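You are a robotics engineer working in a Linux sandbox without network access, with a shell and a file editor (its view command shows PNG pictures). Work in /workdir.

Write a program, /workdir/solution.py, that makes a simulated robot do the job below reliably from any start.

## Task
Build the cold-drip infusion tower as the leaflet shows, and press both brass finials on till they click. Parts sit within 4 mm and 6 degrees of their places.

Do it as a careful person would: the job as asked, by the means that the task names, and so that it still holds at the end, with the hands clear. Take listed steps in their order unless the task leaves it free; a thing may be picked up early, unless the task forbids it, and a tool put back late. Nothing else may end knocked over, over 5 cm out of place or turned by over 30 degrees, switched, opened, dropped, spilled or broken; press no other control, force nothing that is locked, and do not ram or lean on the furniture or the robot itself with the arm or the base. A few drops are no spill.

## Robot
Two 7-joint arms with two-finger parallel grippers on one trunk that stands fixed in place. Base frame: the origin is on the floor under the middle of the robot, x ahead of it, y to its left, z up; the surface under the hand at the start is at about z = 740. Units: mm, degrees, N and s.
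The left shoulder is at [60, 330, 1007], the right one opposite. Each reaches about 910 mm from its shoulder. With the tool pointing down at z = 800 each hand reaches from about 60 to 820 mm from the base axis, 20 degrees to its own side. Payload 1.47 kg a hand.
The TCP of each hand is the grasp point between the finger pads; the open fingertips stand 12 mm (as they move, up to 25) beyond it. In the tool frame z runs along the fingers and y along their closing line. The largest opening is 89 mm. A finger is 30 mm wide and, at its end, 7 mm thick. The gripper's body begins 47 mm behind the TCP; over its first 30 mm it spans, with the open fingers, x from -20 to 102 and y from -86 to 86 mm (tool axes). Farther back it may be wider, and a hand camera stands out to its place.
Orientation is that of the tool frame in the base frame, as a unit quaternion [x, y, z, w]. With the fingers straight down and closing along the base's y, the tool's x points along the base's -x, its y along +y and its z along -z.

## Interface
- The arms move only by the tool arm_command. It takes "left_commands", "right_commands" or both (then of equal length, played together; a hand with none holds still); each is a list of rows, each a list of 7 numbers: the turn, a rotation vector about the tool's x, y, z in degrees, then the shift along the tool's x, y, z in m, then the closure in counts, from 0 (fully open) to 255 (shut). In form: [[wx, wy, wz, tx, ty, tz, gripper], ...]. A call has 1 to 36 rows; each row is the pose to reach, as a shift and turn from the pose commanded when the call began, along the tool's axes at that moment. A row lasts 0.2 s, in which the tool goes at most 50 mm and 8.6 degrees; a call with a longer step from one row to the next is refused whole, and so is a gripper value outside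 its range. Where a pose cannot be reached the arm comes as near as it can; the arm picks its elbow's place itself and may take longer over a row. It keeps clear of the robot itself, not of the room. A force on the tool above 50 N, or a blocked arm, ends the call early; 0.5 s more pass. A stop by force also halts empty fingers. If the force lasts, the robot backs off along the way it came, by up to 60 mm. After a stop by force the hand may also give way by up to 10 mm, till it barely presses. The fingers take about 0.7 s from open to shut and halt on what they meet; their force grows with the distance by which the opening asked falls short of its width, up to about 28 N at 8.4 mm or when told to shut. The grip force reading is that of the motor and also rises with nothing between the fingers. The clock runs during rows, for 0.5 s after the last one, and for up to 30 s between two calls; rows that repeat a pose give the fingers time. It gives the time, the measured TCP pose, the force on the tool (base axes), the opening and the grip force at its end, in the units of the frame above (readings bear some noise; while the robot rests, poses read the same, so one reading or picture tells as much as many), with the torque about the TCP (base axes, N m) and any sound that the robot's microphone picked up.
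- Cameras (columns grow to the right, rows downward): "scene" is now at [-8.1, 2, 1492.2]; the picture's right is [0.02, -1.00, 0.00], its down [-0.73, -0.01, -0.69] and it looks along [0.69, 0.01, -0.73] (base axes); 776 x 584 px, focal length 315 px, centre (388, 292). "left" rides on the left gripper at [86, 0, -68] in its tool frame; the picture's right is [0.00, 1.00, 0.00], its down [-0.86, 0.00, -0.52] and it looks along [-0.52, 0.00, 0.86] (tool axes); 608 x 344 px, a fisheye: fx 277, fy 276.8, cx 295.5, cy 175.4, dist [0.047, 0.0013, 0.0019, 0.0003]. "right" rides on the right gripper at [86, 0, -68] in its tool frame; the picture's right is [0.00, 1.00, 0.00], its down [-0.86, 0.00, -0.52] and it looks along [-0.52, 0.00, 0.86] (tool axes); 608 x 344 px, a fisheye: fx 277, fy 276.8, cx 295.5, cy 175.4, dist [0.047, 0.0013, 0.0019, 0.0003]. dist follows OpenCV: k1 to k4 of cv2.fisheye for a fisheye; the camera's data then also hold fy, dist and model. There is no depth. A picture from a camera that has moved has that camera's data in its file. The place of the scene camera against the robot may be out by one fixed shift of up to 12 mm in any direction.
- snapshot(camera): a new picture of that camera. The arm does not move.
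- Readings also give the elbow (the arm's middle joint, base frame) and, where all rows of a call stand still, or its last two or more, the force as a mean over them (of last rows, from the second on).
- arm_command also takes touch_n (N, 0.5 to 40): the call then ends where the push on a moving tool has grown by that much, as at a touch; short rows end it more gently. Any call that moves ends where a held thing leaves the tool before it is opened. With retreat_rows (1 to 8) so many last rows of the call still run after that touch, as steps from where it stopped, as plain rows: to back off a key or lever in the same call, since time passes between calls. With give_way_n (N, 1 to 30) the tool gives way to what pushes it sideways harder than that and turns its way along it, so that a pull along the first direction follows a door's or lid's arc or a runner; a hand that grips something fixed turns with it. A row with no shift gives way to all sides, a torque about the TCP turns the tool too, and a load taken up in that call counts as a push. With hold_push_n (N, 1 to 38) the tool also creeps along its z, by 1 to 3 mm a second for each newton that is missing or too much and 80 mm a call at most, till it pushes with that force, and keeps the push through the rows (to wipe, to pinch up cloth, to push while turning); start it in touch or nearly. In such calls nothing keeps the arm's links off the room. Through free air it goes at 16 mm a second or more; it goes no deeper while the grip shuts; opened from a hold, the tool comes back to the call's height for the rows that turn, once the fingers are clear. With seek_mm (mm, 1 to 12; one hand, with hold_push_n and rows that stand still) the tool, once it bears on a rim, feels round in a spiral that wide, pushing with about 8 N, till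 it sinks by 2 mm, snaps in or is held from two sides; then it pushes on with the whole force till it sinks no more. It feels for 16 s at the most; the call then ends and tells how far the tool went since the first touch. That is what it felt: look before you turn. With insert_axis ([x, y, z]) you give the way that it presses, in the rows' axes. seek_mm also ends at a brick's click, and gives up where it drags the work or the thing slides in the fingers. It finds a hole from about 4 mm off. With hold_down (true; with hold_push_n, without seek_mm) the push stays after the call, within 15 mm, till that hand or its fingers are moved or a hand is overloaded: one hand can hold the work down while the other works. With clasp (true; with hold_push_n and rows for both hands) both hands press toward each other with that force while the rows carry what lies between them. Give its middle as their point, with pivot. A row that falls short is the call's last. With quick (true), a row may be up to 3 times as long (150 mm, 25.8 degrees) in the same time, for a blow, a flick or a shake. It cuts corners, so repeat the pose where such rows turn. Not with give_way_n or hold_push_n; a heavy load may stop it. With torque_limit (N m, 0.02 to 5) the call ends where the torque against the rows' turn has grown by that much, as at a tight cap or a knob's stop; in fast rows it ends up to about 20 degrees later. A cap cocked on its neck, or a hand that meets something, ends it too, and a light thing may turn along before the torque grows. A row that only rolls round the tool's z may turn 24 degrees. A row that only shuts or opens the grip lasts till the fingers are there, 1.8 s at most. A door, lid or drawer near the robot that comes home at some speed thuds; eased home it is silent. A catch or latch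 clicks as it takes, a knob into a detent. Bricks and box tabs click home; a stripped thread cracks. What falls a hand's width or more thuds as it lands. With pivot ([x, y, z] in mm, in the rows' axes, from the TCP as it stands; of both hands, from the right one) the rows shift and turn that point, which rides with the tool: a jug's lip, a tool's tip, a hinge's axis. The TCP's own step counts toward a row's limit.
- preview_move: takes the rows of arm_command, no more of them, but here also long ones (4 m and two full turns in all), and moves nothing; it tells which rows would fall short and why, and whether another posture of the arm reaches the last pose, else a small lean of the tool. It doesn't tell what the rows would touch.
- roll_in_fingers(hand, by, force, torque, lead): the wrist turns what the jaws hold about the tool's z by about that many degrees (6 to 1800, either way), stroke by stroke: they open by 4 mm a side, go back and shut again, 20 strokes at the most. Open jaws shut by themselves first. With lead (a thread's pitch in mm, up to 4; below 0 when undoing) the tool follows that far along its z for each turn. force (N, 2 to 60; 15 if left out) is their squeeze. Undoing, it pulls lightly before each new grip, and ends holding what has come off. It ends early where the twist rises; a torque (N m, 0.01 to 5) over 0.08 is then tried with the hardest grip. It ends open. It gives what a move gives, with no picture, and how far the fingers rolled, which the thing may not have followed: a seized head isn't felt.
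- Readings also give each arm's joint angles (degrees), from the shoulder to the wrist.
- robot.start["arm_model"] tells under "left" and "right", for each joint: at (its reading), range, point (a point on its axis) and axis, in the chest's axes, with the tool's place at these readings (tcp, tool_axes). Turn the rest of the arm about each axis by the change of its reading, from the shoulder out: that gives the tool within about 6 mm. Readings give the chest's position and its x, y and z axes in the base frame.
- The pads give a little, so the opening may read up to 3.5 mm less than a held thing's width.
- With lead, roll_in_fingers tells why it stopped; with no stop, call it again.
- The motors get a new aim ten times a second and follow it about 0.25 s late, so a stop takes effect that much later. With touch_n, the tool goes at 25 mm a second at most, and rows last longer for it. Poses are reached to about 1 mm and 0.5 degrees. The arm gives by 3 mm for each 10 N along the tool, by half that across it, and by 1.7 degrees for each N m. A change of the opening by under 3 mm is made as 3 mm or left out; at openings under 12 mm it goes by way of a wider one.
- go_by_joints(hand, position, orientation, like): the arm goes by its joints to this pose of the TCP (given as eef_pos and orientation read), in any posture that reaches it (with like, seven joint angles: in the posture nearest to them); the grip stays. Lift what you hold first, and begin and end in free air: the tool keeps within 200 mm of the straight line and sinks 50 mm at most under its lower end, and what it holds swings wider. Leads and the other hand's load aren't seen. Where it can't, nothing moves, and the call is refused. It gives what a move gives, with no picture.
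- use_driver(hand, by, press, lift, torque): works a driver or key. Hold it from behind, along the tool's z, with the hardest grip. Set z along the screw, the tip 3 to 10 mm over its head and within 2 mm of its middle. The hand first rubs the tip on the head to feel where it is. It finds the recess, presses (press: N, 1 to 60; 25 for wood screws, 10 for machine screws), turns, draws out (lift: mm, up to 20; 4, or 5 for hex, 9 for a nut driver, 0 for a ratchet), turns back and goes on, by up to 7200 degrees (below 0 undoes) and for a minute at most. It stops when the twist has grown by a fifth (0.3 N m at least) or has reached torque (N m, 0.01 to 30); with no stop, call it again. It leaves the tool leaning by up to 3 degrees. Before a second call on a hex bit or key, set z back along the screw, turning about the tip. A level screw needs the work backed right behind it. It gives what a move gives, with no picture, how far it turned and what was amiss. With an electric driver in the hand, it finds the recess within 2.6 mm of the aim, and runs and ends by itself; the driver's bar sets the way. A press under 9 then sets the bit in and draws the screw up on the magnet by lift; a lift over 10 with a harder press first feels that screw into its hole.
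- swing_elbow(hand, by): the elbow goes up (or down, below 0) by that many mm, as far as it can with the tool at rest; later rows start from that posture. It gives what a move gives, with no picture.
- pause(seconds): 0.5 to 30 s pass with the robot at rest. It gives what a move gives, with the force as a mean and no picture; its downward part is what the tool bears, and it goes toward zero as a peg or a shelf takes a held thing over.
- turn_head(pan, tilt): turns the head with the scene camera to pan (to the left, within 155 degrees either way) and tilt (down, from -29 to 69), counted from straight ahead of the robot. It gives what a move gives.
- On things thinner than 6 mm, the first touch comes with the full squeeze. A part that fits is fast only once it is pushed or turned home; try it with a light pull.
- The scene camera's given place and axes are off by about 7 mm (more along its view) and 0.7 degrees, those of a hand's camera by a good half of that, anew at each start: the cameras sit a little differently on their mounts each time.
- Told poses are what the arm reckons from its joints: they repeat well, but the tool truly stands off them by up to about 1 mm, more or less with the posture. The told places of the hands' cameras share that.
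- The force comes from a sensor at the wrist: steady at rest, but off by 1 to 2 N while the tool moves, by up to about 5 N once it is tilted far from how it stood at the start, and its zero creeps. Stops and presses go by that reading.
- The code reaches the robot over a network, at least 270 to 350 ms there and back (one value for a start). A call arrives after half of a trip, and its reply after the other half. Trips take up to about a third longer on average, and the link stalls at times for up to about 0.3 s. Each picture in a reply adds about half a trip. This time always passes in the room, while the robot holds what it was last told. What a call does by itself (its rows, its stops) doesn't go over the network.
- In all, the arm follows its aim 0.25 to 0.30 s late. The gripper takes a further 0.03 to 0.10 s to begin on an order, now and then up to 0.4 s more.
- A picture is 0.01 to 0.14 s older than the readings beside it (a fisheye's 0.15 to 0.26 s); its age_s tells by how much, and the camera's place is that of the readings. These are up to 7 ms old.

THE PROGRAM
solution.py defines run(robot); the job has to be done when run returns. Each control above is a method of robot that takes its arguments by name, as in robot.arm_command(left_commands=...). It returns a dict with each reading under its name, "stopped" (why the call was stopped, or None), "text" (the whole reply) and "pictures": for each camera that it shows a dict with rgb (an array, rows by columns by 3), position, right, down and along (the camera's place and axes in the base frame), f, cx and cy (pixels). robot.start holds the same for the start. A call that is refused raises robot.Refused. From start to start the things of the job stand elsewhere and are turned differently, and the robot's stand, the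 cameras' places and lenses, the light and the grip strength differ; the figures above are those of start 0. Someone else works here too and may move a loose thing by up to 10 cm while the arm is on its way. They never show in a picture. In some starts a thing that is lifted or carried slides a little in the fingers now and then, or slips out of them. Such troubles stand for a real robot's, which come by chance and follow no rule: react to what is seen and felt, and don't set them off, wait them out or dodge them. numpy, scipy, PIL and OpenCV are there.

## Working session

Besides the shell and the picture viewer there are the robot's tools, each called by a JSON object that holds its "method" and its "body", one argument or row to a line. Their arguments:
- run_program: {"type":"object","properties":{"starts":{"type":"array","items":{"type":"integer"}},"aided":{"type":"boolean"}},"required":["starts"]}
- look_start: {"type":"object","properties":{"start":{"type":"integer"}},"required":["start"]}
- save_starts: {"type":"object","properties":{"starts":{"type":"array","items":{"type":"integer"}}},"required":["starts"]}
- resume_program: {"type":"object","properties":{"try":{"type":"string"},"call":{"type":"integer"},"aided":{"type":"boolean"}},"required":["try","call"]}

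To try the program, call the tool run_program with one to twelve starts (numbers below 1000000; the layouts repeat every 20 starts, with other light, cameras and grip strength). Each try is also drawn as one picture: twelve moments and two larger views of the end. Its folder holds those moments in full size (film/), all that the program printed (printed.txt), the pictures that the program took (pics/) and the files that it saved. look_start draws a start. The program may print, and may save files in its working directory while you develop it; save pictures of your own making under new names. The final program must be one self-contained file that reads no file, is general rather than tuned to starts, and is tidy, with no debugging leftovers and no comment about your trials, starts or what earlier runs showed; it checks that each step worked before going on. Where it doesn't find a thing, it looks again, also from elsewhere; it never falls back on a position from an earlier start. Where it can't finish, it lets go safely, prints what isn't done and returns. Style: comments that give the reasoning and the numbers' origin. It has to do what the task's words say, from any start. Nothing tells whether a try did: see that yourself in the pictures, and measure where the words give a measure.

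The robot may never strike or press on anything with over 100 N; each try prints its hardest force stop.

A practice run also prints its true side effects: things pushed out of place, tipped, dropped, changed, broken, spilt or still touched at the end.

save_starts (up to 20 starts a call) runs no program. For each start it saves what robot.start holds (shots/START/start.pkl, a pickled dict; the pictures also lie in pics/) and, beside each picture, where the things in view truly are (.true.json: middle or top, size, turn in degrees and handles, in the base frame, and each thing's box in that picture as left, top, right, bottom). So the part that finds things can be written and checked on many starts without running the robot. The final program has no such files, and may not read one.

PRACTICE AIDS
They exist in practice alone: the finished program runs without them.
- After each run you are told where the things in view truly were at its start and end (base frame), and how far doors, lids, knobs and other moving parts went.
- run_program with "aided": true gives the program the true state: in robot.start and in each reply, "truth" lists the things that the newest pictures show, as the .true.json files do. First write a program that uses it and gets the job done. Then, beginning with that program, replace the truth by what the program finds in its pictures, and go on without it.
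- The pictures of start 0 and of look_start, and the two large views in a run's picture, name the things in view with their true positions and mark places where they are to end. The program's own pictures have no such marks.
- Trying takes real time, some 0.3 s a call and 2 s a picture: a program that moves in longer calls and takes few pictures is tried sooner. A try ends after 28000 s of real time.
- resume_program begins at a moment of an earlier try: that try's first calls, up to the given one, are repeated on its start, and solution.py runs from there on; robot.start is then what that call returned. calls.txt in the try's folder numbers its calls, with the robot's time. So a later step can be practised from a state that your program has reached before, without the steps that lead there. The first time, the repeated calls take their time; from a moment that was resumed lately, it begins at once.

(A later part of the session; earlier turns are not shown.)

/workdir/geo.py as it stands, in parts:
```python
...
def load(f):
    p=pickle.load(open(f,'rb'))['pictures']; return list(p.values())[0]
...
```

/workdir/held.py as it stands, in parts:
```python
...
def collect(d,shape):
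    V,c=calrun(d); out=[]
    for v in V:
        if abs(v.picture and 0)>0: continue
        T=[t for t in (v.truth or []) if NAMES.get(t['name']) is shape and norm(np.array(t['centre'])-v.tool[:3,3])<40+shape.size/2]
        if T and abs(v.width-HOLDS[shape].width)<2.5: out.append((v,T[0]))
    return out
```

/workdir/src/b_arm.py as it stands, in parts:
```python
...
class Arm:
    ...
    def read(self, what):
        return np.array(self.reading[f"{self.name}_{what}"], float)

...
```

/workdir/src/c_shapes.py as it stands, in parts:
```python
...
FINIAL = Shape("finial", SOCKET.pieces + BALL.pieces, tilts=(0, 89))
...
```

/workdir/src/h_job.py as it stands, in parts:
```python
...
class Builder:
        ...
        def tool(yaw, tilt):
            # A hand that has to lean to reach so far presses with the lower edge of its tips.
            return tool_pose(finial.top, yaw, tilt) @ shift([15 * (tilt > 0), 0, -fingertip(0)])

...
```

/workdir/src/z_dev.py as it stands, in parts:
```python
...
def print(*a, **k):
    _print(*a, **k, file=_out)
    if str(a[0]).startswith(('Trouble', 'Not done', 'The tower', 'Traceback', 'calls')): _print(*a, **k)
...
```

```bash
cd /workdir && for s in 52 58; do echo "=== $s"; grep -n -A200 -m1 "PICK finial" runs/022_start$s/dev.txt | cut -c1-230 | head -75; done
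```

```text
=== 52
28:PICK finial right 129.0 [ 0. 85.] [ 27.  23.  10. 111. -11.  46. -83.] call 47
29-   look 0.79 moved [ 1.   0.1 -0.5] False err[ 0.5  0.9 -0.3] lean 88.3/89
30-   near 0.72 moved [-0.3  0.4  0.6] err[0.2 1.3 0.4] lean 88.5/89 False
31-   grip 22.8 [ 0.   0.1  0.6 -1.2  0.1 -0.5]
32-PLACE 42.0 0 [ -1. -11.  10. 158.  11.  33.  80.] call 55
33-    route right 2 short [0.0, 0.0] ends [25. 25.] tried 15
34-   swing 4 15.0 15.0
35-   held 0.38 [ 0.   4.  -0.  -1.   0.3 -1.5] before err[ 0.1 -0.9 -0. ] lean 89.2/88 after err[-0.3 -0.1  1.2] lean 85.2/88
36-   over (0, 0) [-0.7  0.1  0.5] 
37-   down 1.4 True [ 0.2 -0.2 -0.5] 22.8 []
38-   put [ 1.3  1.9 -0.5] err[ 0.3  0.9 -0.2] lean 88.2/89
39-SPOT inf 127.10690782724197 [[  0.9  -0.3   0. ]
40- [504.5  85.6 751.1]]
41-PICK finial left 62.0 [-0. 90.] [ 50.  31.  10.  99.  -8.  51. 118.] call 64
42-   look 0.87 moved [-0.5 -0.1 -0.3] False err[-0.8  0.5  0. ] lean 88.2/89
43-   near 0.81 moved [ 0.  -0.6  0.1] err[-0.8 -0.1  0.2] lean 88.7/89 False
44-   grip 22.8 [-0.   0.3 -0.3  0.4 -0.3 -0.5]
45-PLACE 17.0 0 [ 19.  19.  10. 122.  -5.  39.  13.] call 72
46-   swing 0 28.0 28.0
47-   held 0.7 [-0.   0.  -0.  -0.2  0.2 -0.3] before err[-0.9  0.5  0.2] lean 89.1/89 after err[-1.2  0.3  0.5] lean 89.1/89
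48-   over (0, 0) [-0.5 -0.1 -0.2] 
49-   down 0.1 True [0.4 0.2 0.4] 22.8 []
50-   put [ 1.2  0.1 -0.3] err[-0.8  0.1  0.1] lean 88.4/89
51-PICK long post left 37.0 [60  0] [ -9.   2.  10. 118.  -0.  60.  61.] call 81
52-    route left 2 short [0.0, 0.0] ends [25.  19.6] tried 13
53-   look 0.81 moved [ 0.1 -0.9  0. ] False err[-1.6 -0.4  0.5] lean 0.3/0
54-   near 0.78 moved [-0.3 -0.9  0. ] err[-1.9 -1.3  0.5] lean 0.7/0 False
55-   grip 21.3 [ 0.3 -0.3 -0.3  1.3 -0.3 -0.4]
56-PLACE 15.0 165 [ 31.  -7.  10. 131.   1.  56.  -2.] call 89
57-    route left 2 short [0.0, 0.0] ends [25. 21.] tried 19
58-   held 0.78 [-0.5 -0.3  0.   1.3  0.1 -0.6] before err[-2.   1.1  0.4] lean 0.1/1 after err[-1.6 -0.   1. ] lean 0.5/1
59-   base 0.76 err[-0.9 -0.   0. ] lean 0.0/0 dyaw 0.3
60-   on base 0.76 err[-0.9 -0.1  0. ] lean 0.0/0 dyaw 0.3
61-   over (0, 0) [-0.2 -0.4 -0. ] 
62-   down 0.4 True [0.7 0.  0.9] 21.3 []
63-   set 0.8 [-0.   0.2 -0.   0.1  0.1  0.3] err[-1.6  0.2  0.8] lean 0.2/0
64-PICK long post left 32.0 [0 0] [ -3.   1.  10. 119.  -0.  60.   7.] call 97
65-    route left 2 short [0.0, 0.0] ends [18.9 19.6] tried 23
66-   look 0.85 moved [ 0.3 -0.2  0. ] False err[-1.   0.2  0.5] lean 0.3/0
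67-   near 0.83 moved [-1.  -0.1  0. ] err[-2.   0.1  0.5] lean 0.7/0 False
68-   grip 21.3 [ 0.  -0.6 -0.3  1.9 -0.2  0.2]
69-PLACE 16.0 210 [ 41.  12.  10. 109.  -2.  60.  -5.] call 105
70-    route left 2 short [0.0, 0.0] ends [25.   5.5] tried 49
71-   held 0.84 [-0.2 -0.6  0.   1.6 -0.3 -0.9] before err[-2.   1.6  0.1] lean 0.4/1 after err[-1.3  0.7  1. ] lean 0.5/1
72-   base 0.85 err[-0.8  0.7  0. ] lean 0.0/0 dyaw 0.1
73-   on base 0.85 err[-0.8  0.7  0. ] lean 0.0/0 dyaw 0.1
74-   over (0, 0) [-0.6  1.4  1.1] 
75-   down 0.8 True [0.6 0.1 0.8] 21.3 []
76-   set 0.83 [-0.1  0.2 -0.  -0.1 -0.1  0.1] err[-1.6  0.9  0.6] lean 0.2/0
77-PICK ring shelf left 66.0 [210   0] [ 12.  -2.  10. 147.   1.  35. -39.] call 113
78-    route left 2 short [0.0, 0.0] ends [25. 25.] tried 9
79-   look 0.8 moved [ 0.3 -0.1  0. ] False err[-1.7  0.3  0. ] lean 0.0/0 dyaw -0.5
80-   near 0.61 moved [-0.2  0.8  0. ] err[-1.8  1.   0. ] lean 0.0/0 dyaw -0.2 False
81-   grip 75.2 [ 0.2 -0.4  0.1  0.9  0.1 -0.4]
82-PLACE 16.0 0 [ 36.   0.  10. 118.  -0.  62. -12.] call 121
83-    route left 2 short [0.0, 0.0] ends [24.6 21. ] tried 17
84-   held 0.79 [-0.4 -0.1  0.3  0.3  0.8 -1.1] before err[-0.3  1.1  0. ] lean 0.1/0 dyaw 0.1 after err[-0.8  0.4  1.1] lean 0.5/0 dyaw -0.2
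85-   base 0.78 err[-1.1 -0.2  0. ] lean 0.0/0 dyaw -0.1
86-   on long post 0.9 err[-1.6  0.8  0.5] lean 0.3/0
87-   on long post 0.75 err[-1.3  0.3  0.5] lean 0.4/0
88-   over (0, 0) [-0.5 -0.8 -0.2] 
89-   down 1.0 True [0.4 0.2 1.1] 75.2 []
90-   set 0.74 [-0.2  0.1  0.1 -0.6 -0.6  0.4] err[-1.5 -0.   0.4] lean 0.2/0 dyaw 0.3
91-PICK infusion chamber right 58.0 [15  0] [  1.  -4.  10. 130.   1.  55.  -5.] call 129
92-   look 0.56 moved [0.4 0.1 0. ] False err[-0.4  0.7  0. ] lean 0.3/0
93-   near 0.46 moved [-0.8 -0.6  0. ] err[-1.2  0.1  0. ] lean 0.8/0 False
94-   grip 51.1 [0.6 0.4 0.1 0.1 0.1 0.3]
95-PLACE 44.0 285 [ 31. -10.  10. 119.   2.  71.   8.] call 137
96-    route right 2 short [0.0, 0.0] ends [25. 21.] tried 11
97-   held 0.58 [-0.1  0.5 -0.   0.6  0.3 -0.7] before err[-0.8  0.4 -0.2] lean 0.2/1 after err[0.3 0.5 0.6] lean 0.7/1
98-   base 0.57 err[0.3 0.2 0. ] lean 0.0/0 dyaw 0.0
99-   on ring shelf 0.62 err[-0.1  0.1  0. ] lean 0.0/0 dyaw 0.5
100-   over (0, 0) [ 0.3 -0.3 -0.3] 
101-   down 1.0 True [-0.4 -0.3  0.2] 51.1 []
102-   set 0.54 [-0.  -0.1  0.   0.8  0.2  1.3] err[0.7 0.7 1.3] lean 0.1/0
=== 58
29:PICK finial right 114.0 [-0. 95.] [ 10.  45.  10.  77. -15.  56.  61.] call 46
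30-   look 0.76 moved [ 1.9 -0.9 -0.4] False err[ 1.3 -1.6 -0.2] lean 87.9/89
31-   near 0.78 moved [-0.5 -1.  -0.1] err[ 0.8 -2.5 -0.3] lean 88.4/89 False
32-   grip 22.7 [ 0.1  0.3  0.4 -0.3 -1.6 -0.9]
33-PLACE 25.0 345 [ -7.  15.  10. 125. -13.  56.  91.] call 54
34-    route right 3 short [0.0, 0.0, 0.0] ends [18.2 25. ] tried 42
35-   swing 0 23.0 23.0
36-   held 0.57 [ 0.   0.  -0.  -0.3  0.4 -0.7] before err[-0.7 -2.2 -0.4] lean 89.0/88 after err[-0.9 -1.9  0.4] lean 89.0/88
37-   over (0, 0) [ 0.4 -0.2 -0.5] 
38-   down 2.0 True [ 0.1 -0.6  0.1] 22.7 []
39-   put [-5.3 -1.3 -0.7] err[-1.3 -1.3 -0.3] lean 88.0/89
40-PICK long post left 38.0 [285   0] [  1.  39.  10.  66.  -7.  76. -65.] call 64
41-   look 0.8 moved [-0.4  1.5  0. ] False err[-0.4  1.4  0.5] lean 0.2/0
42-   near 0.72 moved [-0.3 -0.2  0. ] err[-0.8  1.2  0.5] lean 0.8/0 False
43-   grip 20.8 [-0.2 -0.5 -0.1 -1.  -1.  -0.6]
44-PLACE 16.0 210 [37. 26. 10. 90. -5. 66. -2.] call 72
45-    route left 2 short [0.0, 0.0] ends [23.3 21. ] tried 25
46-   held 0.77 [ 0.2 -0.4 -0.   1.8  1.2 -1.4] before err[-1.   1.8 -0.5] lean 0.1/1 after err[-0.8  0.   0.9] lean 0.6/1
47-   base 0.76 err[-0.3 -0.9 -0. ] lean 0.0/0 dyaw -0.1
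48-   on base 0.76 err[-0.3 -0.9 -0. ] lean 0.0/0 dyaw -0.1
49-   over (0, 0) [ 1.2  0.1 -0.1] 
50-   down 4.9 True [ 0.1 -0.1  0.1] 21.3 []
51-   set 0.84 [-0.1  0.1 -0.  -0.  -0.8  0.6] err[-0.2 -0.6  1.1] lean 0.2/0
52-PICK long post left 41.0 [ 0 10] [-6. 26. 10. 89. -6. 56.  6.] call 80
53-    route left 2 short [0.0, 0.0] ends [21.7 20. ] tried 27
54-   look 0.79 moved [-0.3  0.3  0. ] False err[-0.1  0.3  0.5] lean 0.4/0
55-   near 0.77 moved [-0.5 -1.   0. ] err[-0.7 -0.7  0.5] lean 0.6/0 False
56-   grip 21.6 [-0.2 -0.3 -0.4  0.  -1.6 -0.2]
57-PLACE 17.0 150 [32. 40. 10. 71. -8. 61.  8.] call 88
58-    route left 2 short [0.0, 0.0] ends [25.  5.] tried 13
59-   held 0.56 [-0.8 -0.  -0.1 -0.4  0.7 -0.2] before err[ 0.   0.9 -0.1] lean 0.1/0 after err[-1.2  0.  -0. ] lean 0.9/0
60-   base 0.83 err[-0.2 -0.6 -0. ] lean 0.0/0 dyaw 0.0
61-   on base 0.83 err[-0.2 -0.6 -0. ] lean 0.0/0 dyaw 0.0
62-   over (0, 0) [0.2 0.3 0.7] 
63-   down -0.0 True [-0.4 -0.7  0.5] 21.6 []
64-   set 0.78 [-0.1  0.1  0.  -0.3 -0.1  1. ] err[-0.3 -0.3  1.5] lean 0.2/0
65-PICK ring shelf right 52.0 [210   0] [39. 36. 10. 92. -7. 52. 52.] call 96
66-   look 0.72 moved [ 0.5 -1.3  0. ] False err[ 0.2 -2.   0. ] lean 0.0/0 dyaw -0.3
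67-   near 0.69 moved [ 0.3 -0.3  0. ] err[ 0.5 -2.3  0. ] lean 0.0/0 dyaw -0.3 False
68-   grip 75.3 [ 0.1 -0.   0.  -0.7 -0.3 -0.1]
69-PLACE 15.0 0 [ 14.   9.  10. 107.  -2.  63.  -0.] call 104
70-   held 0.76 [-0.3 -0.6 -0.4  0.3  0.5 -0.7] before err[-0.5 -0.8 -0.2] lean 0.2/0 dyaw -0.4 after err[-0.1 -1.1  0.5] lean 0.6/0 dyaw 0.0
71-   base 0.76 err[-0.9 -0.9 -0. ] lean 0.0/0 dyaw 0.3
72-   on long post 0.85 err[-1.2 -2.1  0.5] lean 0.2/0
73-   on long post 0.64 err[-0.1 -0.2  0.5] lean 0.4/0
74-   over (0, 0) [-0.1  0.8  0.2] 
75-   down 0.9 True [ 0.1 -0.6  0.5] 75.3 []
76-   set 0.73 [ 0.1  0.1 -0.5 -0.1 -0.4  0. ] err[-0.1 -0.8  0. ] lean 0.1/0 dyaw 0.0
77-PICK infusion chamber right 57.0 [15  0] [ 1. 34. 10. 78. -6. 68. -3.] call 112
78-   look 0.6 moved [0.4 0.1 0. ] False err[-0.6 -1.3  0. ] lean 0.3/0
79-   near 0.57 moved [ 0.3 -0.4  0. ] err[-0.3 -1.7  0. ] lean 0.3/0 False
80-   grip 51.6 [-0.2  0.3 -0.1 -0.2 -0.2 -0.1]
81-PLACE 41.0 195 [14.  7. 10. 99. -1. 73. -1.] call 120
82-    route right 2 short [0.0, 0.0] ends [25. 21.] tried 15
83-   held 0.7 [-0.1  0.2 -0.  -0.2  0.7 -0.5] before err[ 0.3 -0.1 -0.1] lean 0.2/0 after err[ 0.6 -0.8  0.4] lean 0.4/0
84-   base 0.77 err[-0.5 -1.  -0. ] lean 0.0/0 dyaw -0.2
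85-   on ring shelf 0.64 err[-0.3 -0.5 -0. ] lean 0.0/0 dyaw -0.6
86-   over (0, 0) [-0.5  0.8 -0.6] 
87-   down 0.5 True [-0.1 -0.8  0.4] 51.6 []
88-   set 0.63 [ 0.1 -0.1  0.   0.3 -0.  -0. ] err[ 0.5 -1.3 -0. ] lean 0.2/0
89-PICK steel filter left 132.0 [330  10] [16. 41. 10. 72. -6. 57. -4.] call 128
90-   look 0.87 moved [-0.7 -0.4 -0. ] False err[-0.4 -0.6  0. ] lean 0.4/0
91-   near 0.82 moved [0.1 0.1 0. ] err[-0.4 -0.5  0. ] lean 0.4/0 False
92-   grip 13.5 [-0.3 -0.1  0.2  0.1  0.5 -0.1]
93-PLACE 71.0 165 [33. 26. 10. 72. -3. 73. -8.] call 136
94-    route left 2 short [0.0, 0.0] ends [25.  21.1] tried 11
95-   held 0.76 [ 0.9  0.5  0.1  0.7  0.5 -1.7] before err[-1.5  0.2 -1.9] lean 0.2/1 after err[-1.  -0.2 -0.1] lean 1.0/1
96-   base 0.67 err[ 1.1 -0.7 -0. ] lean 0.0/0 dyaw 0.4
97-   on infusion chamber 0.74 err[ 0.7 -0.3 -0. ] lean 0.1/0
98-   over (0, 0) [0.3 0.1 0.8] 
99-   down 1.1 True [-0.2 -0.5  0.8] 13.5 []
100-   set 0.6 [-0.6  0.   0.  -0.1  0.   0.4] err[-0.2  0.4  0.4] lean 0.6/0
101-PICK short post left 38.0 [285   0] [  5.  43.  10.  69.  -7.  68. -60.] call 144
102-   look 0.6 moved [-0.2  0.6  0. ] False err[-1.2  0.8  0.5] lean 0.3/0
103-   near 0.62 moved [-0.2  0.3  0. ] err[-1.4  1.1  0.5] lean 1.1/0 False
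```

```bash
cd /workdir && for s in 52 58 57; do echo "=== $s"; awk '/PICK short post/{c++} c>=2{print}' runs/022_start$s/dev.txt | grep -v "route\|survey\|   base\|   tower" | awk '/PICK finial/{f=1} f' | cut -c1-200 | head -60; done
```

```text
=== 52
PICK finial left 116.0 [-0. 90.] [ 19.  21.  10. 115.  -6.  43.  13.] call 214
   look 0.8 moved [-0.4  0.1 -0.2] False err[-1.2  0.2 -0.1] lean 88.1/89
   near 0.87 moved [-0.2 -0.3  0.2] err[-1.4 -0.1  0.1] lean 88.8/89 False
   grip 22.8 [-0.   0.5  0.3 -0.3 -1.3 -0.4]
PLACE 44.0 120 [   2.   40.   10.   81.   57.  127. -129.] call 222
  [refused] go_by_joints it found no way there; nothing moved
   swing -2 28.0 28.0
   held 0.71 [ 0.  -2.  -0.   0.   0.1 -0.1] before err[ 0.  -0.2 -0.8] lean 0.2/1 after err[ 0.2 -0.  -0.7] lean 2.1/1
   on ring shelf 0.77 err[ 1.2  0.6 -0. ] lean 0.0/0 dyaw -0.0
   over (0, 0) [0.6 0.2 0.1] 
   down -1.0 True [ 1.  -0.2  1.9] 22.8 []
   set 0.78 [ 0.3  0.4  0.  -1.5  1.4 -1.3] err[-0.3 -0.9 -0.8] lean 0.5/0
PRESS right 15.0 [45  0] [37.  5. 10. 93. -1. 83.  3.] call 232
   on ring shelf 0.67 err[-0.  -0.1  0. ] lean 0.0/0 dyaw -0.2
   finial 0.77 err[-0.9  0.   0.1] lean 0.0/0
   push 0.4 [0. 0. 0.] []
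   push 5.7 [0.4 0.4 0.1] []
   push 11.3 [0.4 0.4 0. ] []
   push 16.7 [ 0.2  0.6 -0.1] []
   push 20.6 [ 0.3  0.4 -1.3] ['heard: snap']
PICK finial right 144.0 [ 0. 90.] [ -4. -14.  10. 157.   1.  36.  85.] call 245
   look 0.78 moved [-0.2  0.5 -0.4] False err[ 0.1  1.4 -0.6] lean 88.0/89
   near 0.64 moved [-0.  -0.1  0.8] err[0.1 1.3 0.2] lean 88.8/89 False
   grip 22.8 [-0.1  0.1  0.3  0.5 -0.4  0.5]
PLACE 53.0 45 [  -8.   32.   10.   95.   56.  123. -134.] call 254
  [refused] go_by_joints it found no way there; nothing moved
   swing 10 9.0 4.0
   held 0.22 [ 0.  10.  -0.   8.6 -0.4 -5.9] before err[ 0.8 -0.1 -1.1] lean 0.2/0 after err[ 4.2 -3.8  7.5] lean 10.0/0
Trouble: it does not show how the finial sits in the fingers.
PLACE 24.0 345 [ -3.   1.  10. 144.  10.  50.  81.] call 259
   swing 2 18.0 11.0
   held 0.45 [ 0.   2.  -0.  -3.1  0.5 -1. ] before err[ 3.1 -8.6  3.4] lean 88.7/96 after err[ 2.5 -5.7  4.8] lean 86.8/96
   over (0, 0) [-0.7 -0.  -0.6] 
   down 10.8 True [ 0.8 -0.1  1. ] 22.8 []
   swing 0 19.0 19.0
   held 0.47 [-0.   0.   0.   1.1  0.3 -0.6] before err[ 2.  -5.4  5. ] lean 88.9/99 after err[ 2.1 -6.6  5.4] lean 88.9/99
   short 11.3
PLACE 24.0 345 [ -4.   2.  10. 144.  12.  51.  78.] call 266
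   swing 0 18.0 18.0
   held 0.46 [ 0.   0.   0.  -0.9 -0.1  0.4] before err[ 2.1 -6.2  5.5] lean 88.8/98 after err[ 2.  -5.3  5.3] lean 88.8/98
   over (0, 0) [-0.3  0.1 -0.4] 
   down 11.0 True [0.4 0.2 1.2] 22.8 []
   swing 0 19.0 19.0
   held 0.46 [-0.  -0.   0.   0.9 -0.1 -0.5] before err[ 2.6 -5.8  5.2] lean 88.8/98 after err[ 2.9 -6.7  5.5] lean 88.8/98
   short 11.3
PLACE 24.0 345 [ -4.   2.  10. 144.  12.  51.  78.] call 272
   swing 0 18.0 18.0
   held 0.46 [ 0.  -0.   0.  -0.9  0.   0.7] before err[ 2.1 -6.   5.6] lean 88.8/98 after err[ 1.8 -5.   5.1] lean 88.8/98
   over (2, 0) [-0.3  0.2 -0.6] 
   down 10.8 True [0.8 0.1 0.7] 22.8 []
   swing 0 20.0 20.0
   held 0.5 [-0.   0.   0.   0.9  0.2 -0.7] before err[ 2.5 -5.3  5. ] lean 88.8/98 after err[ 2.7 -6.3  5.5] lean 88.8/98
   short 11.3
PLACE 24.0 345 [ -4.   2.  10. 144.  12.  51.  78.] call 278
   swing 0 17.0 17.0
   held 0.42 [-0.   0.   0.  -0.9 -0.   1. ] before err[ 2.1 -7.   5.8] lean 88.8/98 after err[ 1.7 -6.   5. ] lean 88.8/98
   over (-2, 0) [-0.2 -0.6  0.7] 
   down 10.5 True [ 0.5 -0.1  0.7] 22.8 []
   swing 0 19.0 19.0
   held 0.46 [-0.  -0.   0.   0.7  0.  -1. ] before err[ 2.  -6.   4.7] lean 88.8/98 after err[ 2.4 -6.8  5.5] lean 88.8/98
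=== 58
PICK finial right 117.0 [-0. 90.] [  2.   4.  10. 137.  -2.  39. 137.] call 193
   look 0.72 moved [-0.3 -1.1 -0.5] False err[-1.2 -2.  -0.2] lean 89.1/89
   near 0.78 moved [ 0.4 -0.3  0.1] err[-0.8 -2.4 -0.1] lean 88.6/89 False
   grip 22.7 [-0.2 -0.5  1.6 -0.   1.  -0.2]
PLACE 45.0 300 [ -15.   30.   10.   97.   66.  112. -130.] call 201
  [refused] go_by_joints it found no way there; nothing moved
   swing 0 23.0 23.0
   held 0.58 [ 0.  -0.   0.   0.  -0.2  0.3] before err[ 0.4 -0.4  1.8] lean 0.2/1 after err[ 0.1 -0.2  1.8] lean 0.2/1
   on ring shelf 0.8 err[ 0.4 -0.   0. ] lean 0.0/0 dyaw 0.1
   over (0, 0) [ 0.2 -0.6  0.9] 
   down 1.7 True [-0.9 -1.1  1.9] 22.7 []
   set 0.69 [-0.5  0.6 -0.   1.7 -1.7  0.4] err[-1.1  1.2  0.9] lean 0.8/0
PRESS right 15.0 [30  0] [17.  3. 10. 94. -1. 83. -3.] call 211
   on ring shelf 0.77 err[ 0.3 -1.4 -0. ] lean 0.0/0 dyaw -0.2
   finial 0.63 err[ 0.5 -1.4  0.1] lean 0.0/0
   push 0.3 [0. 0. 0.] []
   push 5.5 [-0.2  0.2 -0.1] []
   push 11.2 [ 0.4  0.6 -0.2] []
   push 16.3 [ 0.6  0.4 -0.3] []
   push 21.3 [ 0.4  0.7 -0.6] []
   push 24.5 [ 0.3  0.4 -1.5] ['heard: snap']
PICK finial right 127.0 [-0. 90.] [-15.   3.  10. 139.  -4.  37.  76.] call 225
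   look 0.76 moved [ 0.4  0.6 -0.4] False err[-0.8 -0.7 -0.7] lean 88.0/89
   near 0.72 moved [ 0.1 -0.8  0.2] err[-0.7 -1.5 -0.5] lean 88.6/89 False
   grip 22.7 [-0.1  0.5 -0.5 -1.1 -0.1 -0.8]
PLACE 48.0 285 [ -16.   40.   10.   82.   75.  102. -123.] call 233
   swing 12 9.0 2.0
   held 0.21 [ 0.  12.  -0.   6.9  0.5 -8.3] before err[-0.2 -0.4  1.5] lean 0.4/2 after err[ 1.5 -7.5  8.4] lean 12.2/2
Trouble: it does not show how the finial sits in the fingers.
PLACE 23.0 0 [-14.   8.  10. 138.  14.  38.  63.] call 236
   swing 0 14.0 14.0
   held 0.36 [ 0.  -0.   0.  -0.6  0.1 -1.2] before err[  0.2 -10.    4. ] lean 88.4/98 after err[ 0.  -9.6  5.3] lean 88.4/98
   over (0, 0) [0.1 0.2 0.4] 
   down 9.0 True [ 0.3 -0.7  0.2] 22.4 []
   swing 0 15.0 15.0
   held 0.38 [ 0.  -0.   0.   1.   0.3 -0.2] before err[ 0.4 -9.1  5.5] lean 88.6/98 after err[  0.4 -10.2   5.5] lean 88.6/98
   short 9.0
PLACE 23.0 0 [-14.   8.  10. 138.  14.  38.  63.] call 243
   swing 0 16.0 16.0
   held 0.39 [-0.   0.   0.  -0.9  0.2  0.3] before err[ 1.1 -9.9  5.1] lean 88.6/98 after err[ 0.8 -9.1  5. ] lean 88.6/98
   over (0, 0) [-0.  -0.2  0.4] 
   down 8.7 True [-0.4 -0.5  0.4] 22.4 []
   swing 0 14.0 14.0
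   held 0.36 [ 0.   0.   0.   0.9 -0.1 -0.5] before err[ 0.3 -9.6  5.2] lean 88.6/98 after err[  0.7 -10.5   5.5] lean 88.6/98
   short 9.0
PLACE 23.0 0 [-14.   8.  10. 138.  14.  38.  63.] call 249
   swing 0 14.0 14.0
   held 0.35 [ 0.  -0.   0.  -0.9 -0.   0.3] before err[  0.3 -10.6   6. ] lean 88.6/98 after err[ 0.1 -9.7  5.9] lean 88.6/98
   over (2, 0) [-0.1 -0.8  0.7] 
   down 9.3 True [-0.4 -0.9 -0.3] 22.4 []
   swing 0 15.0 15.0
   held 0.36 [ 0.  -0.   0.   0.9  0.2  0. ] before err[ 1.1 -9.   5.7] lean 88.6/98 after err[ 1.1 -9.9  5.5] lean 88.6/98
   short 9.0
PLACE 23.0 0 [-14.   8.  10. 138.  14.  38.  63.] call 255
   swing 0 12.0 12.0
   held 0.31 [ 0.  -0.   0.  -0.5 -0.3  0. ] before err[  0.8 -10.3   5. ] lean 88.6/98 after err[ 1.  -9.8  5.1] lean 88.6/98
   over (-2, 0) [ 0.8 -0.7  0.7] 
   down 9.1 True [ 0.1 -0.6 -0.2] 22.4 []
   swing 0 14.0 14.0
   held 0.34 [ 0.  -0.   0.   0.6  0.1 -0.3] before err[ 0.9 -9.3  5.6] lean 88.6/98 after err[ 0.9 -9.9  5.7] lean 88.6/98
=== 57
PICK finial right 122.0 [-0. 90.] [ -6.  -0.  10. 143.   2.  37. -82.] call 262
   look 0.81 moved [ 0.5 -0.5 -0.4] False err[-0.3 -0.9 -0.3] lean 88.1/89
   near 0.77 moved [-0.3  0.   0.3] err[-0.6 -0.8  0. ] lean 88.4/89 False
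   grip 22.8 [-0.   0.3  0.8  0.1  1.1 -0.1]
PLACE 46.0 195 [ 49.  44.  10.  76. -93. 100. 120.] call 270
   swing 0 27.0 27.0
   held 0.67 [ 0.  -0.   0.  -0.1  1.   1. ] before err[-0.1  0.9 -1.1] lean 0.3/1 after err[-0.  -0.5 -1.2] lean 0.3/1
   on ring shelf 0.67 err[-1.1 -1.  -0. ] lean 0.0/0 dyaw 0.0
   over (0, 0) [ 0.2 -0.9 -0.9] 
   down -1.6 False [-0.9 -1.1  7.3] 22.8 []
   swing -2 34.0 33.0
   held 0.86 [ 0.  -2.   0.   0.5 -0.1 -0.2] before err[-0.1 -1.7 -1. ] lean 0.5/1 after err[-0.4 -1.4 -0.5] lean 1.7/1
   short -1.0
   set 0.55 [-0.4  1.   0.  -0.  -0.4  0.6] err[-0.8 -0.6  1.1] lean 1.0/0
PRESS right 33.0 [30 15] [23. 34. 10. 56. -6. 76.  1.] call 279
   on ring shelf 0.73 err[-0.2 -1.7 -0. ] lean 0.0/0 dyaw -0.4
   finial 0.59 err[-0.7 -1.4  0.3] lean 0.0/0
   push 0.7 [0. 0. 0.] []
   push 4.3 [-0.2  0.1 -0.2] []
   push 8.3 [-0.1  0.3 -0.3] []
   push 12.3 [ 0.   0.2 -0.4] []
   push 15.6 [ 0.  -0.3 -1.2] ['heard: snap']
SPOT inf inf [[   0.     0.     1. ]
 [ 724.2 -111.   986. ]]
Trouble: no grasp brings the finial to its place.
  base [np.float64(0.46561838833886016), np.float64(0.41822890998210616)] err[-0.  -1.1 -0. ] lean 0.0/0 dyaw -0.0
PICK finial left 117.0 [-0. 90.] [ 22.   9.  10. 131.  -0.  40. -96.] call 324
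   look 0.74 moved [-0.3 -0.2 -0.6] False err[ 0.3 -0.9 -0.3] lean 88.4/89
   near 0.66 moved [0.1 0.1 0.5] err[ 0.4 -0.8  0.2] lean 89.3/89 False
   grip 22.8 [ 0.3  0.8  0.4 -0.1 -0.3 -0.8]
PLACE 48.0 255 [  47.   50.   10.   67. -105.   78.  117.] call 332
   swing 2 27.0 22.0
   held 0.68 [-0.   2.   0.  -0.4  0.  -0.2] before err[-0.8 -1.2  0.6] lean 0.1/2 after err[-0.8 -1.3  0.3] lean 1.9/2
   on ring shelf 0.78 err[-1.5 -1.1  0. ] lean 0.0/0 dyaw -0.7
   over (0, 0) [0.2 1.2 0.2] 
   down -1.2 False [-1.  -5.9  2. ] 22.3 []
   swing 10 8.0 0.0
   held 0.21 [-0.  10.   0.   6.4  0.7 -6.9] before err[-0.6 -0.3 -0.7] lean 0.2/1 after err[-6.  -2.8  5.9] lean 10.1/1
   short 5.7
PLACE 81.0 225 [  31.   29.   10.   91. -122.   35.  128.] call 339
   swing 0 13.0 13.0
   held 0.31 [ 0.   0.  -0.   0.5 -0.3  0.4] before err[-5.1 -0.1  7. ] lean 0.2/10 after err[-4.5  0.1  7.4] lean 0.2/10
   on ring shelf 0.53 err[-1.  -0.7  0. ] lean 0.0/0 dyaw -1.2
   over (0, 0) [ 0.4  0.2 -0.2] 
   down 7.7 True [-0.9 -5.2 -1.6] 22.3 []
   swing 0 13.0 13.0
   held 0.32 [ 0.   0.  -0.  -0.3  0.1 -0.3] before err[-4.3  0.5  7.4] lean 0.6/8 after err[-4.6  0.5  7.1] lean 0.6/8
   short 7.6
PLACE 83.0 225 [  31.   29.   10.   91. -123.   34.  128.] call 345
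   swing 0 13.0 13.0
   held 0.32 [ 0.  -0.  -0.  -0.4 -0.1 -0.2] before err[-4.9 -0.3  7.7] lean 0.1/8 after err[-5.1 -0.1  7.3] lean 0.1/8
   on ring shelf 0.55 err[-0.8 -0.8  0. ] lean 0.0/0 dyaw -0.2
   over (2, 0) [0.5 0.4 0.5] 
   down 9.0 True [-1.1 -5.3 -2. ] 22.3 []
   swing -2 12.0 5.0
   held 0.3 [-0.  -2.   0.   0.6  0.2 -0.8] before err[-3.9 -0.1  6.6] lean 0.7/12 after err[-4.8 -0.1  7.4] lean 1.3/12
   short 9.9
PLACE 82.0 240 [  38.   35.   10.   85. -108.   53.  120.] call 351
   swing 0 14.0 14.0
   held 0.36 [ 0.   0.  -0.  -0.1  0.6 -1.4] before err[-4.2 -0.6  7.9] lean 0.1/10 after err[-5.5 -1.3  8.1] lean 0.1/10
```

```bash
cd /workdir && cat held.py; echo ------; cat t16.py; echo ------; cat t17.py; echo -----; cat t18.py; grep -n "Trouble" runs/022_start5[0-9]/dev.txt | cut -c1-160
```

```text
exec(open('dev.py').read())
# collects the in-hand pictures of aided runs: (view, true thing in tool frame)
def collect(d,shape):
    V,c=calrun(d); out=[]
    for v in V:
        if abs(v.picture and 0)>0: continue
        T=[t for t in (v.truth or []) if NAMES.get(t['name']) is shape and norm(np.array(t['centre'])-v.tool[:3,3])<40+shape.size/2]
        if T and abs(v.width-HOLDS[shape].width)<2.5: out.append((v,T[0]))
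    return out
------
exec(open('held.py').read())
D=[]
for d in sorted(glob.glob('runs/019_*')+glob.glob('runs/020_*')):
    if '48' in d: continue
    for v,t in collect(d,FINIAL): D.append((d,v.n,v.picture,v.camera.correction,v.camera.cast,v.tool,v.width,t))
# the resumed run shares its cameras with run 020
_,cams=calrun('runs/020_start49'); V,_=loadrun('runs/021_start49',cams)
for v in V:
    T=[t for t in v.truth if t['name']=='brass finial' and norm(np.array(t['centre'])-v.tool[:3,3])<40]
    if T and abs(v.width-22.5)<2: D.append(('021',v.n,v.picture,v.camera.correction,v.camera.cast,v.tool,v.width,T[0]))
pickle.dump(D,open('v/finials.pkl','wb')); print(len(D))
for x in D: print(x[0][-7:],x[1],x[-1]['centre'],x[-1]['tilt'],x[-1]['yaw'],round(angle(x[5][:3,2],-Z)))
------
exec(open('dev.py').read())
D=pickle.load(open('v/finials.pkl','rb'))
def mk(x):
    c=Camera(); c.correction=x[3]; c.cast=x[4]; v=View(x[2],c,x[5],x[6]); t=x[7]
    a=np.radians(t['tilt']); h=np.radians(t['yaw']-90); ax=np.array([np.sin(a)*np.cos(h),np.sin(a)*np.sin(h),np.cos(a)])
    th=Thing(FINIAL,shift(t['centre'])@upright_along(ax)@shift(-FINIAL.centre))
    return v,th
if __name__=='__main__':
    ims=[]; seen=set()
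    for k,x in enumerate(D):
        v,th=mk(x); L=inverse(v.tool)@th.pose; tilt=np.degrees(np.arctan2(L[0,2],-L[2,2])); ball=apply(L,22*Z)[0]
        key=(x[0],round(tilt/4))
        if key in seen: continue
        seen.add(key); print(k,x[0][-7:],x[1],'tilt',round(tilt),'ball',ball,x[7]['tilt'])
        c=v.project(th.centre[None])[0].astype(int); r=48
        im=cv2.resize(x[2]['rgb'][c[1]-r:c[1]+r,c[0]-r:c[0]+r],None,fx=2.5,fy=2.5,interpolation=cv2.INTER_CUBIC)
        cv2.putText(im,f'{k} t{tilt:.0f}',(2,14),0,.5,(0,255,0)); ims.append(im)
    sheet(ims[:24],6)
-----
__name__='x'
exec(open('t17.py').read())
RB,ZB=11.45,21.7
BALL=Shape('ball',[Ball('brass',ZB,RB)]); 
R=[]; seen={}
for k,x in enumerate(D):
    v,th=mk(x); L=inverse(v.tool)@th.pose; tilt=np.degrees(np.arctan2(L[0,2],-L[2,2])); c=apply(L,ZB*Z)[0]
    if k==66: tilt=71; c=apply(L,FINIAL.centre)[0]+(ZB-16.6)*np.array([np.sin(np.radians(71)),0,-np.cos(np.radians(71))])
    seen[x[0],round(tilt/4)]=seen.get((x[0],round(tilt/4)),0)+1
    if seen[x[0],round(tilt/4)]>3: continue
    fr=v.tool@shift(c*[1,0,1]); b=Thing(BALL,fr@shift(-ZB*Z))
    sh=fit(b,[v],[0,0,0,1.5,.5,1.5],frame=fr,reach=5); cb=apply(inverse(v.tool)@b.pose,ZB*Z)[0]
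    T=np.arange(tilt-40,tilt+41,2); P=[v.tool@shift(cb)@turn((180-t)*Y)@shift(-ZB*Z) for t in T]; out=[]
    for RS,grow,reach in ((10.5,.7,1),(10.7,.7,1),(10.5,1.2,1),(10.5,.7,1.5)):
        SO=Shape("finial", [Round("brass", 0, 0.5, RS, bore=6.5, rims=(0,)), Round("brass", 0.5, 13.5, RS, rims=(1,))]); big=Thing(Shape('ball',[Ball('brass',ZB,RB+grow)]),b.pose)
        s=[]
        for p in P:
            t=Thing(SO,p); pts,tn=v.model_edges(t,[big]); s.append(v.find_edges(apply(p,pts),tn@p[:3,:3].T,reach)[2].sum() if len(pts) else 0)
        s=np.array(s); far=abs(T-T[s.argmax()])>9; out.append(f'{T[s.argmax()]-tilt:4.0f} top{s.max():3.0f} true{s[20]:3.0f} 2nd{s[far].max():3.0f}')
    R.append((round(tilt),k,out))
for r in sorted(R): print(r[0],r[1],' |'.join(r[2]))
runs/022_start50/dev.txt:20:Trouble: the catch flask has slipped out of the fingers.
runs/022_start50/dev.txt:82:Trouble: the finial can't be brought to its place as it is held.
runs/022_start50/dev.txt:83:Trouble: there is nowhere to set the finial down.
runs/022_start50/dev.txt:84:Trouble: there is nowhere to set the finial down.
runs/022_start50/dev.txt:85:Trouble: there is nowhere to set the finial down.
runs/022_start50/dev.txt:86:Trouble: there is nowhere to set the finial down.
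runs/022_start50/dev.txt:87:Trouble: there is nowhere to set the finial down.
runs/022_start52/dev.txt:184:Trouble: it does not show how the finial sits in the fingers.
runs/022_start52/dev.txt:249:Trouble: the finial does not go into its place.
runs/022_start52/dev.txt:315:Trouble: the finial does not go into its place.
runs/022_start52/dev.txt:380:Trouble: the finial does not go into its place.
runs/022_start52/dev.txt:445:Trouble: the finial does not go into its place.
runs/022_start52/dev.txt:510:Trouble: the finial does not go into its place.
runs/022_start52/dev.txt:575:Trouble: the finial does not go into its place.
runs/022_start53/dev.txt:105:Trouble: the finial does not go into its place.
runs/022_start53/dev.txt:119:Trouble: the finial can't be brought to its place as it is held.
runs/022_start53/dev.txt:120:Trouble: there is nowhere to set the finial down.
runs/022_start53/dev.txt:121:Trouble: there is nowhere to set the finial down.
runs/022_start53/dev.txt:122:Trouble: there is nowhere to set the finial down.
runs/022_start53/dev.txt:123:Trouble: there is nowhere to set the finial down.
runs/022_start53/dev.txt:124:Trouble: there is nowhere to set the finial down.
runs/022_start55/dev.txt:180:Trouble: the ring shelf does not show where it stood.
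runs/022_start55/dev.txt:212:Trouble: the ring shelf does not show where it stood.
runs/022_start55/dev.txt:248:Trouble: the drip reservoir does not seem to sit in its place.
runs/022_start56/dev.txt:101:Trouble: the finial does not go into its place.
runs/022_start56/dev.txt:136:Trouble: the finial can't be brought to its place as it is held.
runs/022_start56/dev.txt:137:Trouble: there is nowhere to set the finial down.
runs/022_start56/dev.txt:138:Trouble: there is nowhere to set the finial down.
runs/022_start56/dev.txt:139:Trouble: there is nowhere to set the finial down.
runs/022_start56/dev.txt:140:Trouble: there is nowhere to set the finial down.
runs/022_start56/dev.txt:141:Trouble: there is nowhere to set the finial down.
runs/022_start57/dev.txt:31:Trouble: something is in the way of the finial.
runs/022_start57/dev.txt:78:Trouble: the ring shelf can't be brought to its place as it is held.
runs/022_start57/dev.txt:200:Trouble: no grasp brings the finial to its place.
runs/022_start57/dev.txt:301:Trouble: the finial does not go into its place.
runs/022_start57/dev.txt:366:Trouble: the finial does not go into its place.
runs/022_start57/dev.txt:431:Trouble: the finial does not go into its place.
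runs/022_start57/dev.txt:496:Trouble: the finial does not go into its place.
runs/022_start58/dev.txt:171:Trouble: it does not show how the finial sits in the fingers.
runs/022_start58/dev.txt:236:Trouble: the finial does not go into its place.
runs/022_start58/dev.txt:301:Trouble: the finial does not go into its place.
runs/022_start58/dev.txt:366:Trouble: the finial does not go into its place.
```

```bash
cd /workdir && cat > t16.py <<'E'
exec(open('held.py').read())
D=pickle.load(open('v/finials.pkl','rb')); D=[x for x in D if '022' not in x[0]]
for d in sorted(glob.glob('runs/022_*')):
    # cameras as the run itself had them
    n=0; last=None
    for v,t in collect(d,FINIAL):
        key=(tuple(np.round(v.tool[:3,3]/30)),)
        n=n+1 if key==last else 0; last=key
        if n<2: D.append((d,v.n,v.picture,v.camera.correction,v.camera.cast,v.tool,v.width,t))
pickle.dump(D,open('v/finials.pkl','wb')); print(len(D))
E
time python3 t16.py; sed -n 25,34p runs/022_start57/dev.txt | cut -c1-200;  sed -n 70,80p runs/022_start57/dev.txt | cut -c1-200; sed -n 172,181p runs/022_start55/dev.txt | cut -c1-200;  sed -n 204,250p runs/022_start55/dev.txt | cut -c1-200
```

```text
351
   set 0.48 [ 0.2 -1.   0.   0.8 -0.3 -0. ] err[-0.3 -0.7 -0.2] lean 1.0/0
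SPOT 229.44823008173665 196.99729843288281 [[   0.9   -0.3    0. ]
 [ 464.5 -194.4  751.1]]
PICK finial left 177.0 [ 0. 80.] [ 26.   9.  10. 132. -16.  40. -80.] call 44
   look 0.71 moved [-0.5 -0.9 -0.4] False err[ 0.1 -1.2 -0.3] lean 88.7/89
   near 0.73 moved [-0.2  0.1  0.3] err[-0.1 -1.1  0. ] lean 88.8/89 True
Trouble: something is in the way of the finial.
    route left 2 short [0.0, 0.0] ends [25.  11.1] tried 37
  base [np.float64(0.7234007908207732), np.float64(0.7064881131494845)] err[ 0.3 -0.9 -0. ] lean 0.0/0 dyaw -0.0
   base 0.7 err[-0.  -1.4 -0. ] lean 0.0/0 dyaw -0.0
   over (0, 0) [0.3 0.4 0.1] 
   down 1.8 True [ 0.  -1.  -0.4] 21.1 []
   set 0.8 [ 0.3  0.   0.  -0.6  0.8  1.6] err[-0.2 -1.2  2. ] lean 0.3/0
PICK ring shelf right 85.0 [30  0] [ 48.  47.  10.  73.  -8.  60. -62.] call 117
   look 0.76 moved [0.2 0.2 0. ] False err[ 0.3 -0.5  0. ] lean 0.0/0 dyaw 0.5
   near 0.68 moved [ 0.5 -0.2  0. ] err[ 0.8 -0.6  0. ] lean 0.0/0 dyaw 0.5 False
   grip 75.1 [-0.1 -0.1  0.1  0.2 -1.2 -0.3]
PLACE inf 0 [  19.   61.   10.   38.   -9.   95. -130.] call 126
Trouble: the ring shelf can't be brought to its place as it is held.
PLACE 41.0 0 [ 45.  46.  10.  78.  -9.  57. -64.] call 126
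   held 0.7 [-0.3 -0.   0.   0.9  0.6 -0.2] before err[ 0.2 -1.4  0.4] lean 0.1/0 dyaw 0.3 after err[ 0.3 -0.3  0.6] lean 0.4/0 dyaw 0.3
   look 0.46 moved [-0.1  0.9  0. ] False err[-0.7 -0.2  0.3] lean 76.2/77
   near 0.47 moved [ 0.3  3.4 -0. ] err[-0.4  3.2  0.3] lean 76.5/77 False
   grip 51.1 [-0.2 -0.  -0.1  0.  -0.1  0.3]
PLACE 54.0 270 [ 29.  -8.  10. 127. -84.  38. 105.] call 242
    route right 2 short [0.0, 0.0] ends [24.8 21. ] tried 15
   held 0.53 [ 0.  -0.   0.1  2.4  0.3  0.5] before err[-1.4 -0.5 -3.9] lean 0.2/4 after err[-0.  -0.9 -2. ] lean 0.3/4
   base 0.38 err[-1.3  0.   0. ] lean 0.0/0 dyaw -0.3
   on ring shelf 0.29 err[-4.2  0.8  0. ] lean 0.0/0 dyaw -0.4
Trouble: the ring shelf does not show where it stood.
PLACE 26.0 0 [-29.  24.  10. 110.   9.  51.  65.] call 245
   look 0.49 moved [ 0.2  1.  -1. ] False err[-0.5  2.   0.4] lean 79.6/79
   near 0.4 moved [-0.2  1.4  0.4] err[-0.7  3.3  0.7] lean 79.7/79 False
   grip 51.5 [-0.   0.1  0.5  0.2  0.6  0.2]
PLACE 57.0 270 [  32.   -8.   10.  130. -101.   44.  121.] call 294
    route right 2 short [0.0, 0.0] ends [14.9 21. ] tried 17
   held 0.63 [ 0.1  0.4  0.5  2.6  0.2 -1.6] before err[-0.6 -0.1 -1.5] lean 0.1/1 after err[-1.3  0.1  1.4] lean 0.7/1
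   base 0.0 err[-0.4 -0.2 -0. ] lean 0.0/0 dyaw -0.0
   on ring shelf 0.31 err[-1.9  1.3 -0. ] lean 0.0/0 dyaw 0.3
Trouble: the ring shelf does not show where it stood.
PLACE 33.0 15 [-28.  16.  10. 127.  16.  26.  54.] call 297
    route right 2 short [0.0, 0.0] ends [24.5 18.5] tried 33
   held 0.53 [-0.   0.2 -0.1  0.9 -0.1 -0.1] before err[-1.6  0.3  1.4] lean 79.5/79 after err[-1.6 -0.7  1.4] lean 79.3/79
   over (0, 0) [ 0.3 -0.3  0.8] 
   down 2.4 True [-0.6  0.1 -0.2] 51.5 []
   put [ 0.9  6.  -0.1] err[-0.8  3.3 -0.3] lean 80.1/77
  base [np.float64(0.5434021058560995), np.float64(0.5256464096166039)] err[-0.6 -0.3 -0. ] lean 0.0/0 dyaw -0.1
   base 0.72 err[-0.3 -0.1  0. ] lean 0.0/0 dyaw 0.0
   tower catch flask 0.52 err[-1.   0.5  2.8] lean 1.8/0
   tower long post 0.77 err[ 0.1 -0.1  2. ] lean 0.8/0
   tower long post 0.78 err[-1.   0.5  2.4] lean 0.1/0
   tower ring shelf 0.49 err[-0.3  0.2  0.6] lean 1.5/0 dyaw -0.4
   tower infusion chamber 0.49 err[-0.1 -1.6  0.6] lean 1.7/0
   tower steel filter 0.48 err[ 0.4 -0.2 -0. ] lean 0.8/0
   tower short post 0.6 err[-0.  -0.1  1.3] lean 0.3/0
   tower short post 0.62 err[ 0.7 -0.6  1.1] lean 1.9/0
   tower ring shelf 0.64 err[-0.5 -0.3  0.5] lean 0.2/0 dyaw -0.3
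   tower finial 0.5 err[ 0.3 -0.4  0.5] lean 0.3/0
   tower finial 0.54 err[-0.5 -0.4  0.6] lean 0.6/0
  survey wooden lid [0.57, 0.24, 0.22] [True] err[-1.3 -0.1  0.7] lean 0.3/0
  survey drip reservoir [0.15, 0.15, 0.07] [True] err[-1.  -1.   0.1] lean 73.7/77
PICK drip reservoir right 108.0 [ 0. 60.] [-34.  26.  10. 104.  10.  57.  59.] call 337
   look 0.45 moved [-0.   2.2 -0.3] False err[-1.   1.3 -0.2] lean 75.1/77
   near 0.32 moved [-0.6  2.1  0.2] err[-1.7  3.3  0.1] lean 75.5/77 False
   grip 51.9 [ 0.6  0.2  1.7  1.5  0.3 -1.5]
PLACE 44.0 15 [  -4.   20.   10.   88.   57.   85. -108.] call 344
    route right 2 short [0.0, 0.0] ends [20.2 14. ] tried 19
   held 0.45 [ 0.2 -1.4  0.3 -0.9 -0.3  0.5] before err[ 0.4 -0.6 -2.2] lean 0.3/1 after err[ 0.1 -1.4 -3.2] lean 1.3/1
   base 0.37 err[-0.3 -2.   0. ] lean 0.0/0 dyaw -1.0
   on ring shelf 0.34 err[-1.1 -0.8 -0. ] lean 0.0/0 dyaw -0.2
   over (0, 0) [ 0.8 -1.  -0.8] 
   down -3.7 False [-0.1  0.5  2.1] 51.5 []
   held 0.58 [ 0.1 -0.1  0.1  0.3 -0.1  0.5] before err[-0.5 -0.8 -4.2] lean 0.4/0 after err[-0.8 -0.3 -4.2] lean 0.4/0
   short -3.7
   set 0.41 [ 0.3  1.5 -0.2  0.9  1.4 -3.4] err[-1.1  0.3 -3. ] lean 1.5/0
Trouble: the drip reservoir does not seem to sit in its place.
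  base [np.float64(0.5537398413754311), np.float64(0.4846505858344461)] err[-0.7 -0.4  0. ] lean 0.0/0 dyaw -0.1
   base 0.71 err[-0.4 -0.4 -0. ] lean 0.0/0 dyaw 0.0
real	0m30.147s
user	0m27.772s
sys	0m1.487s
```

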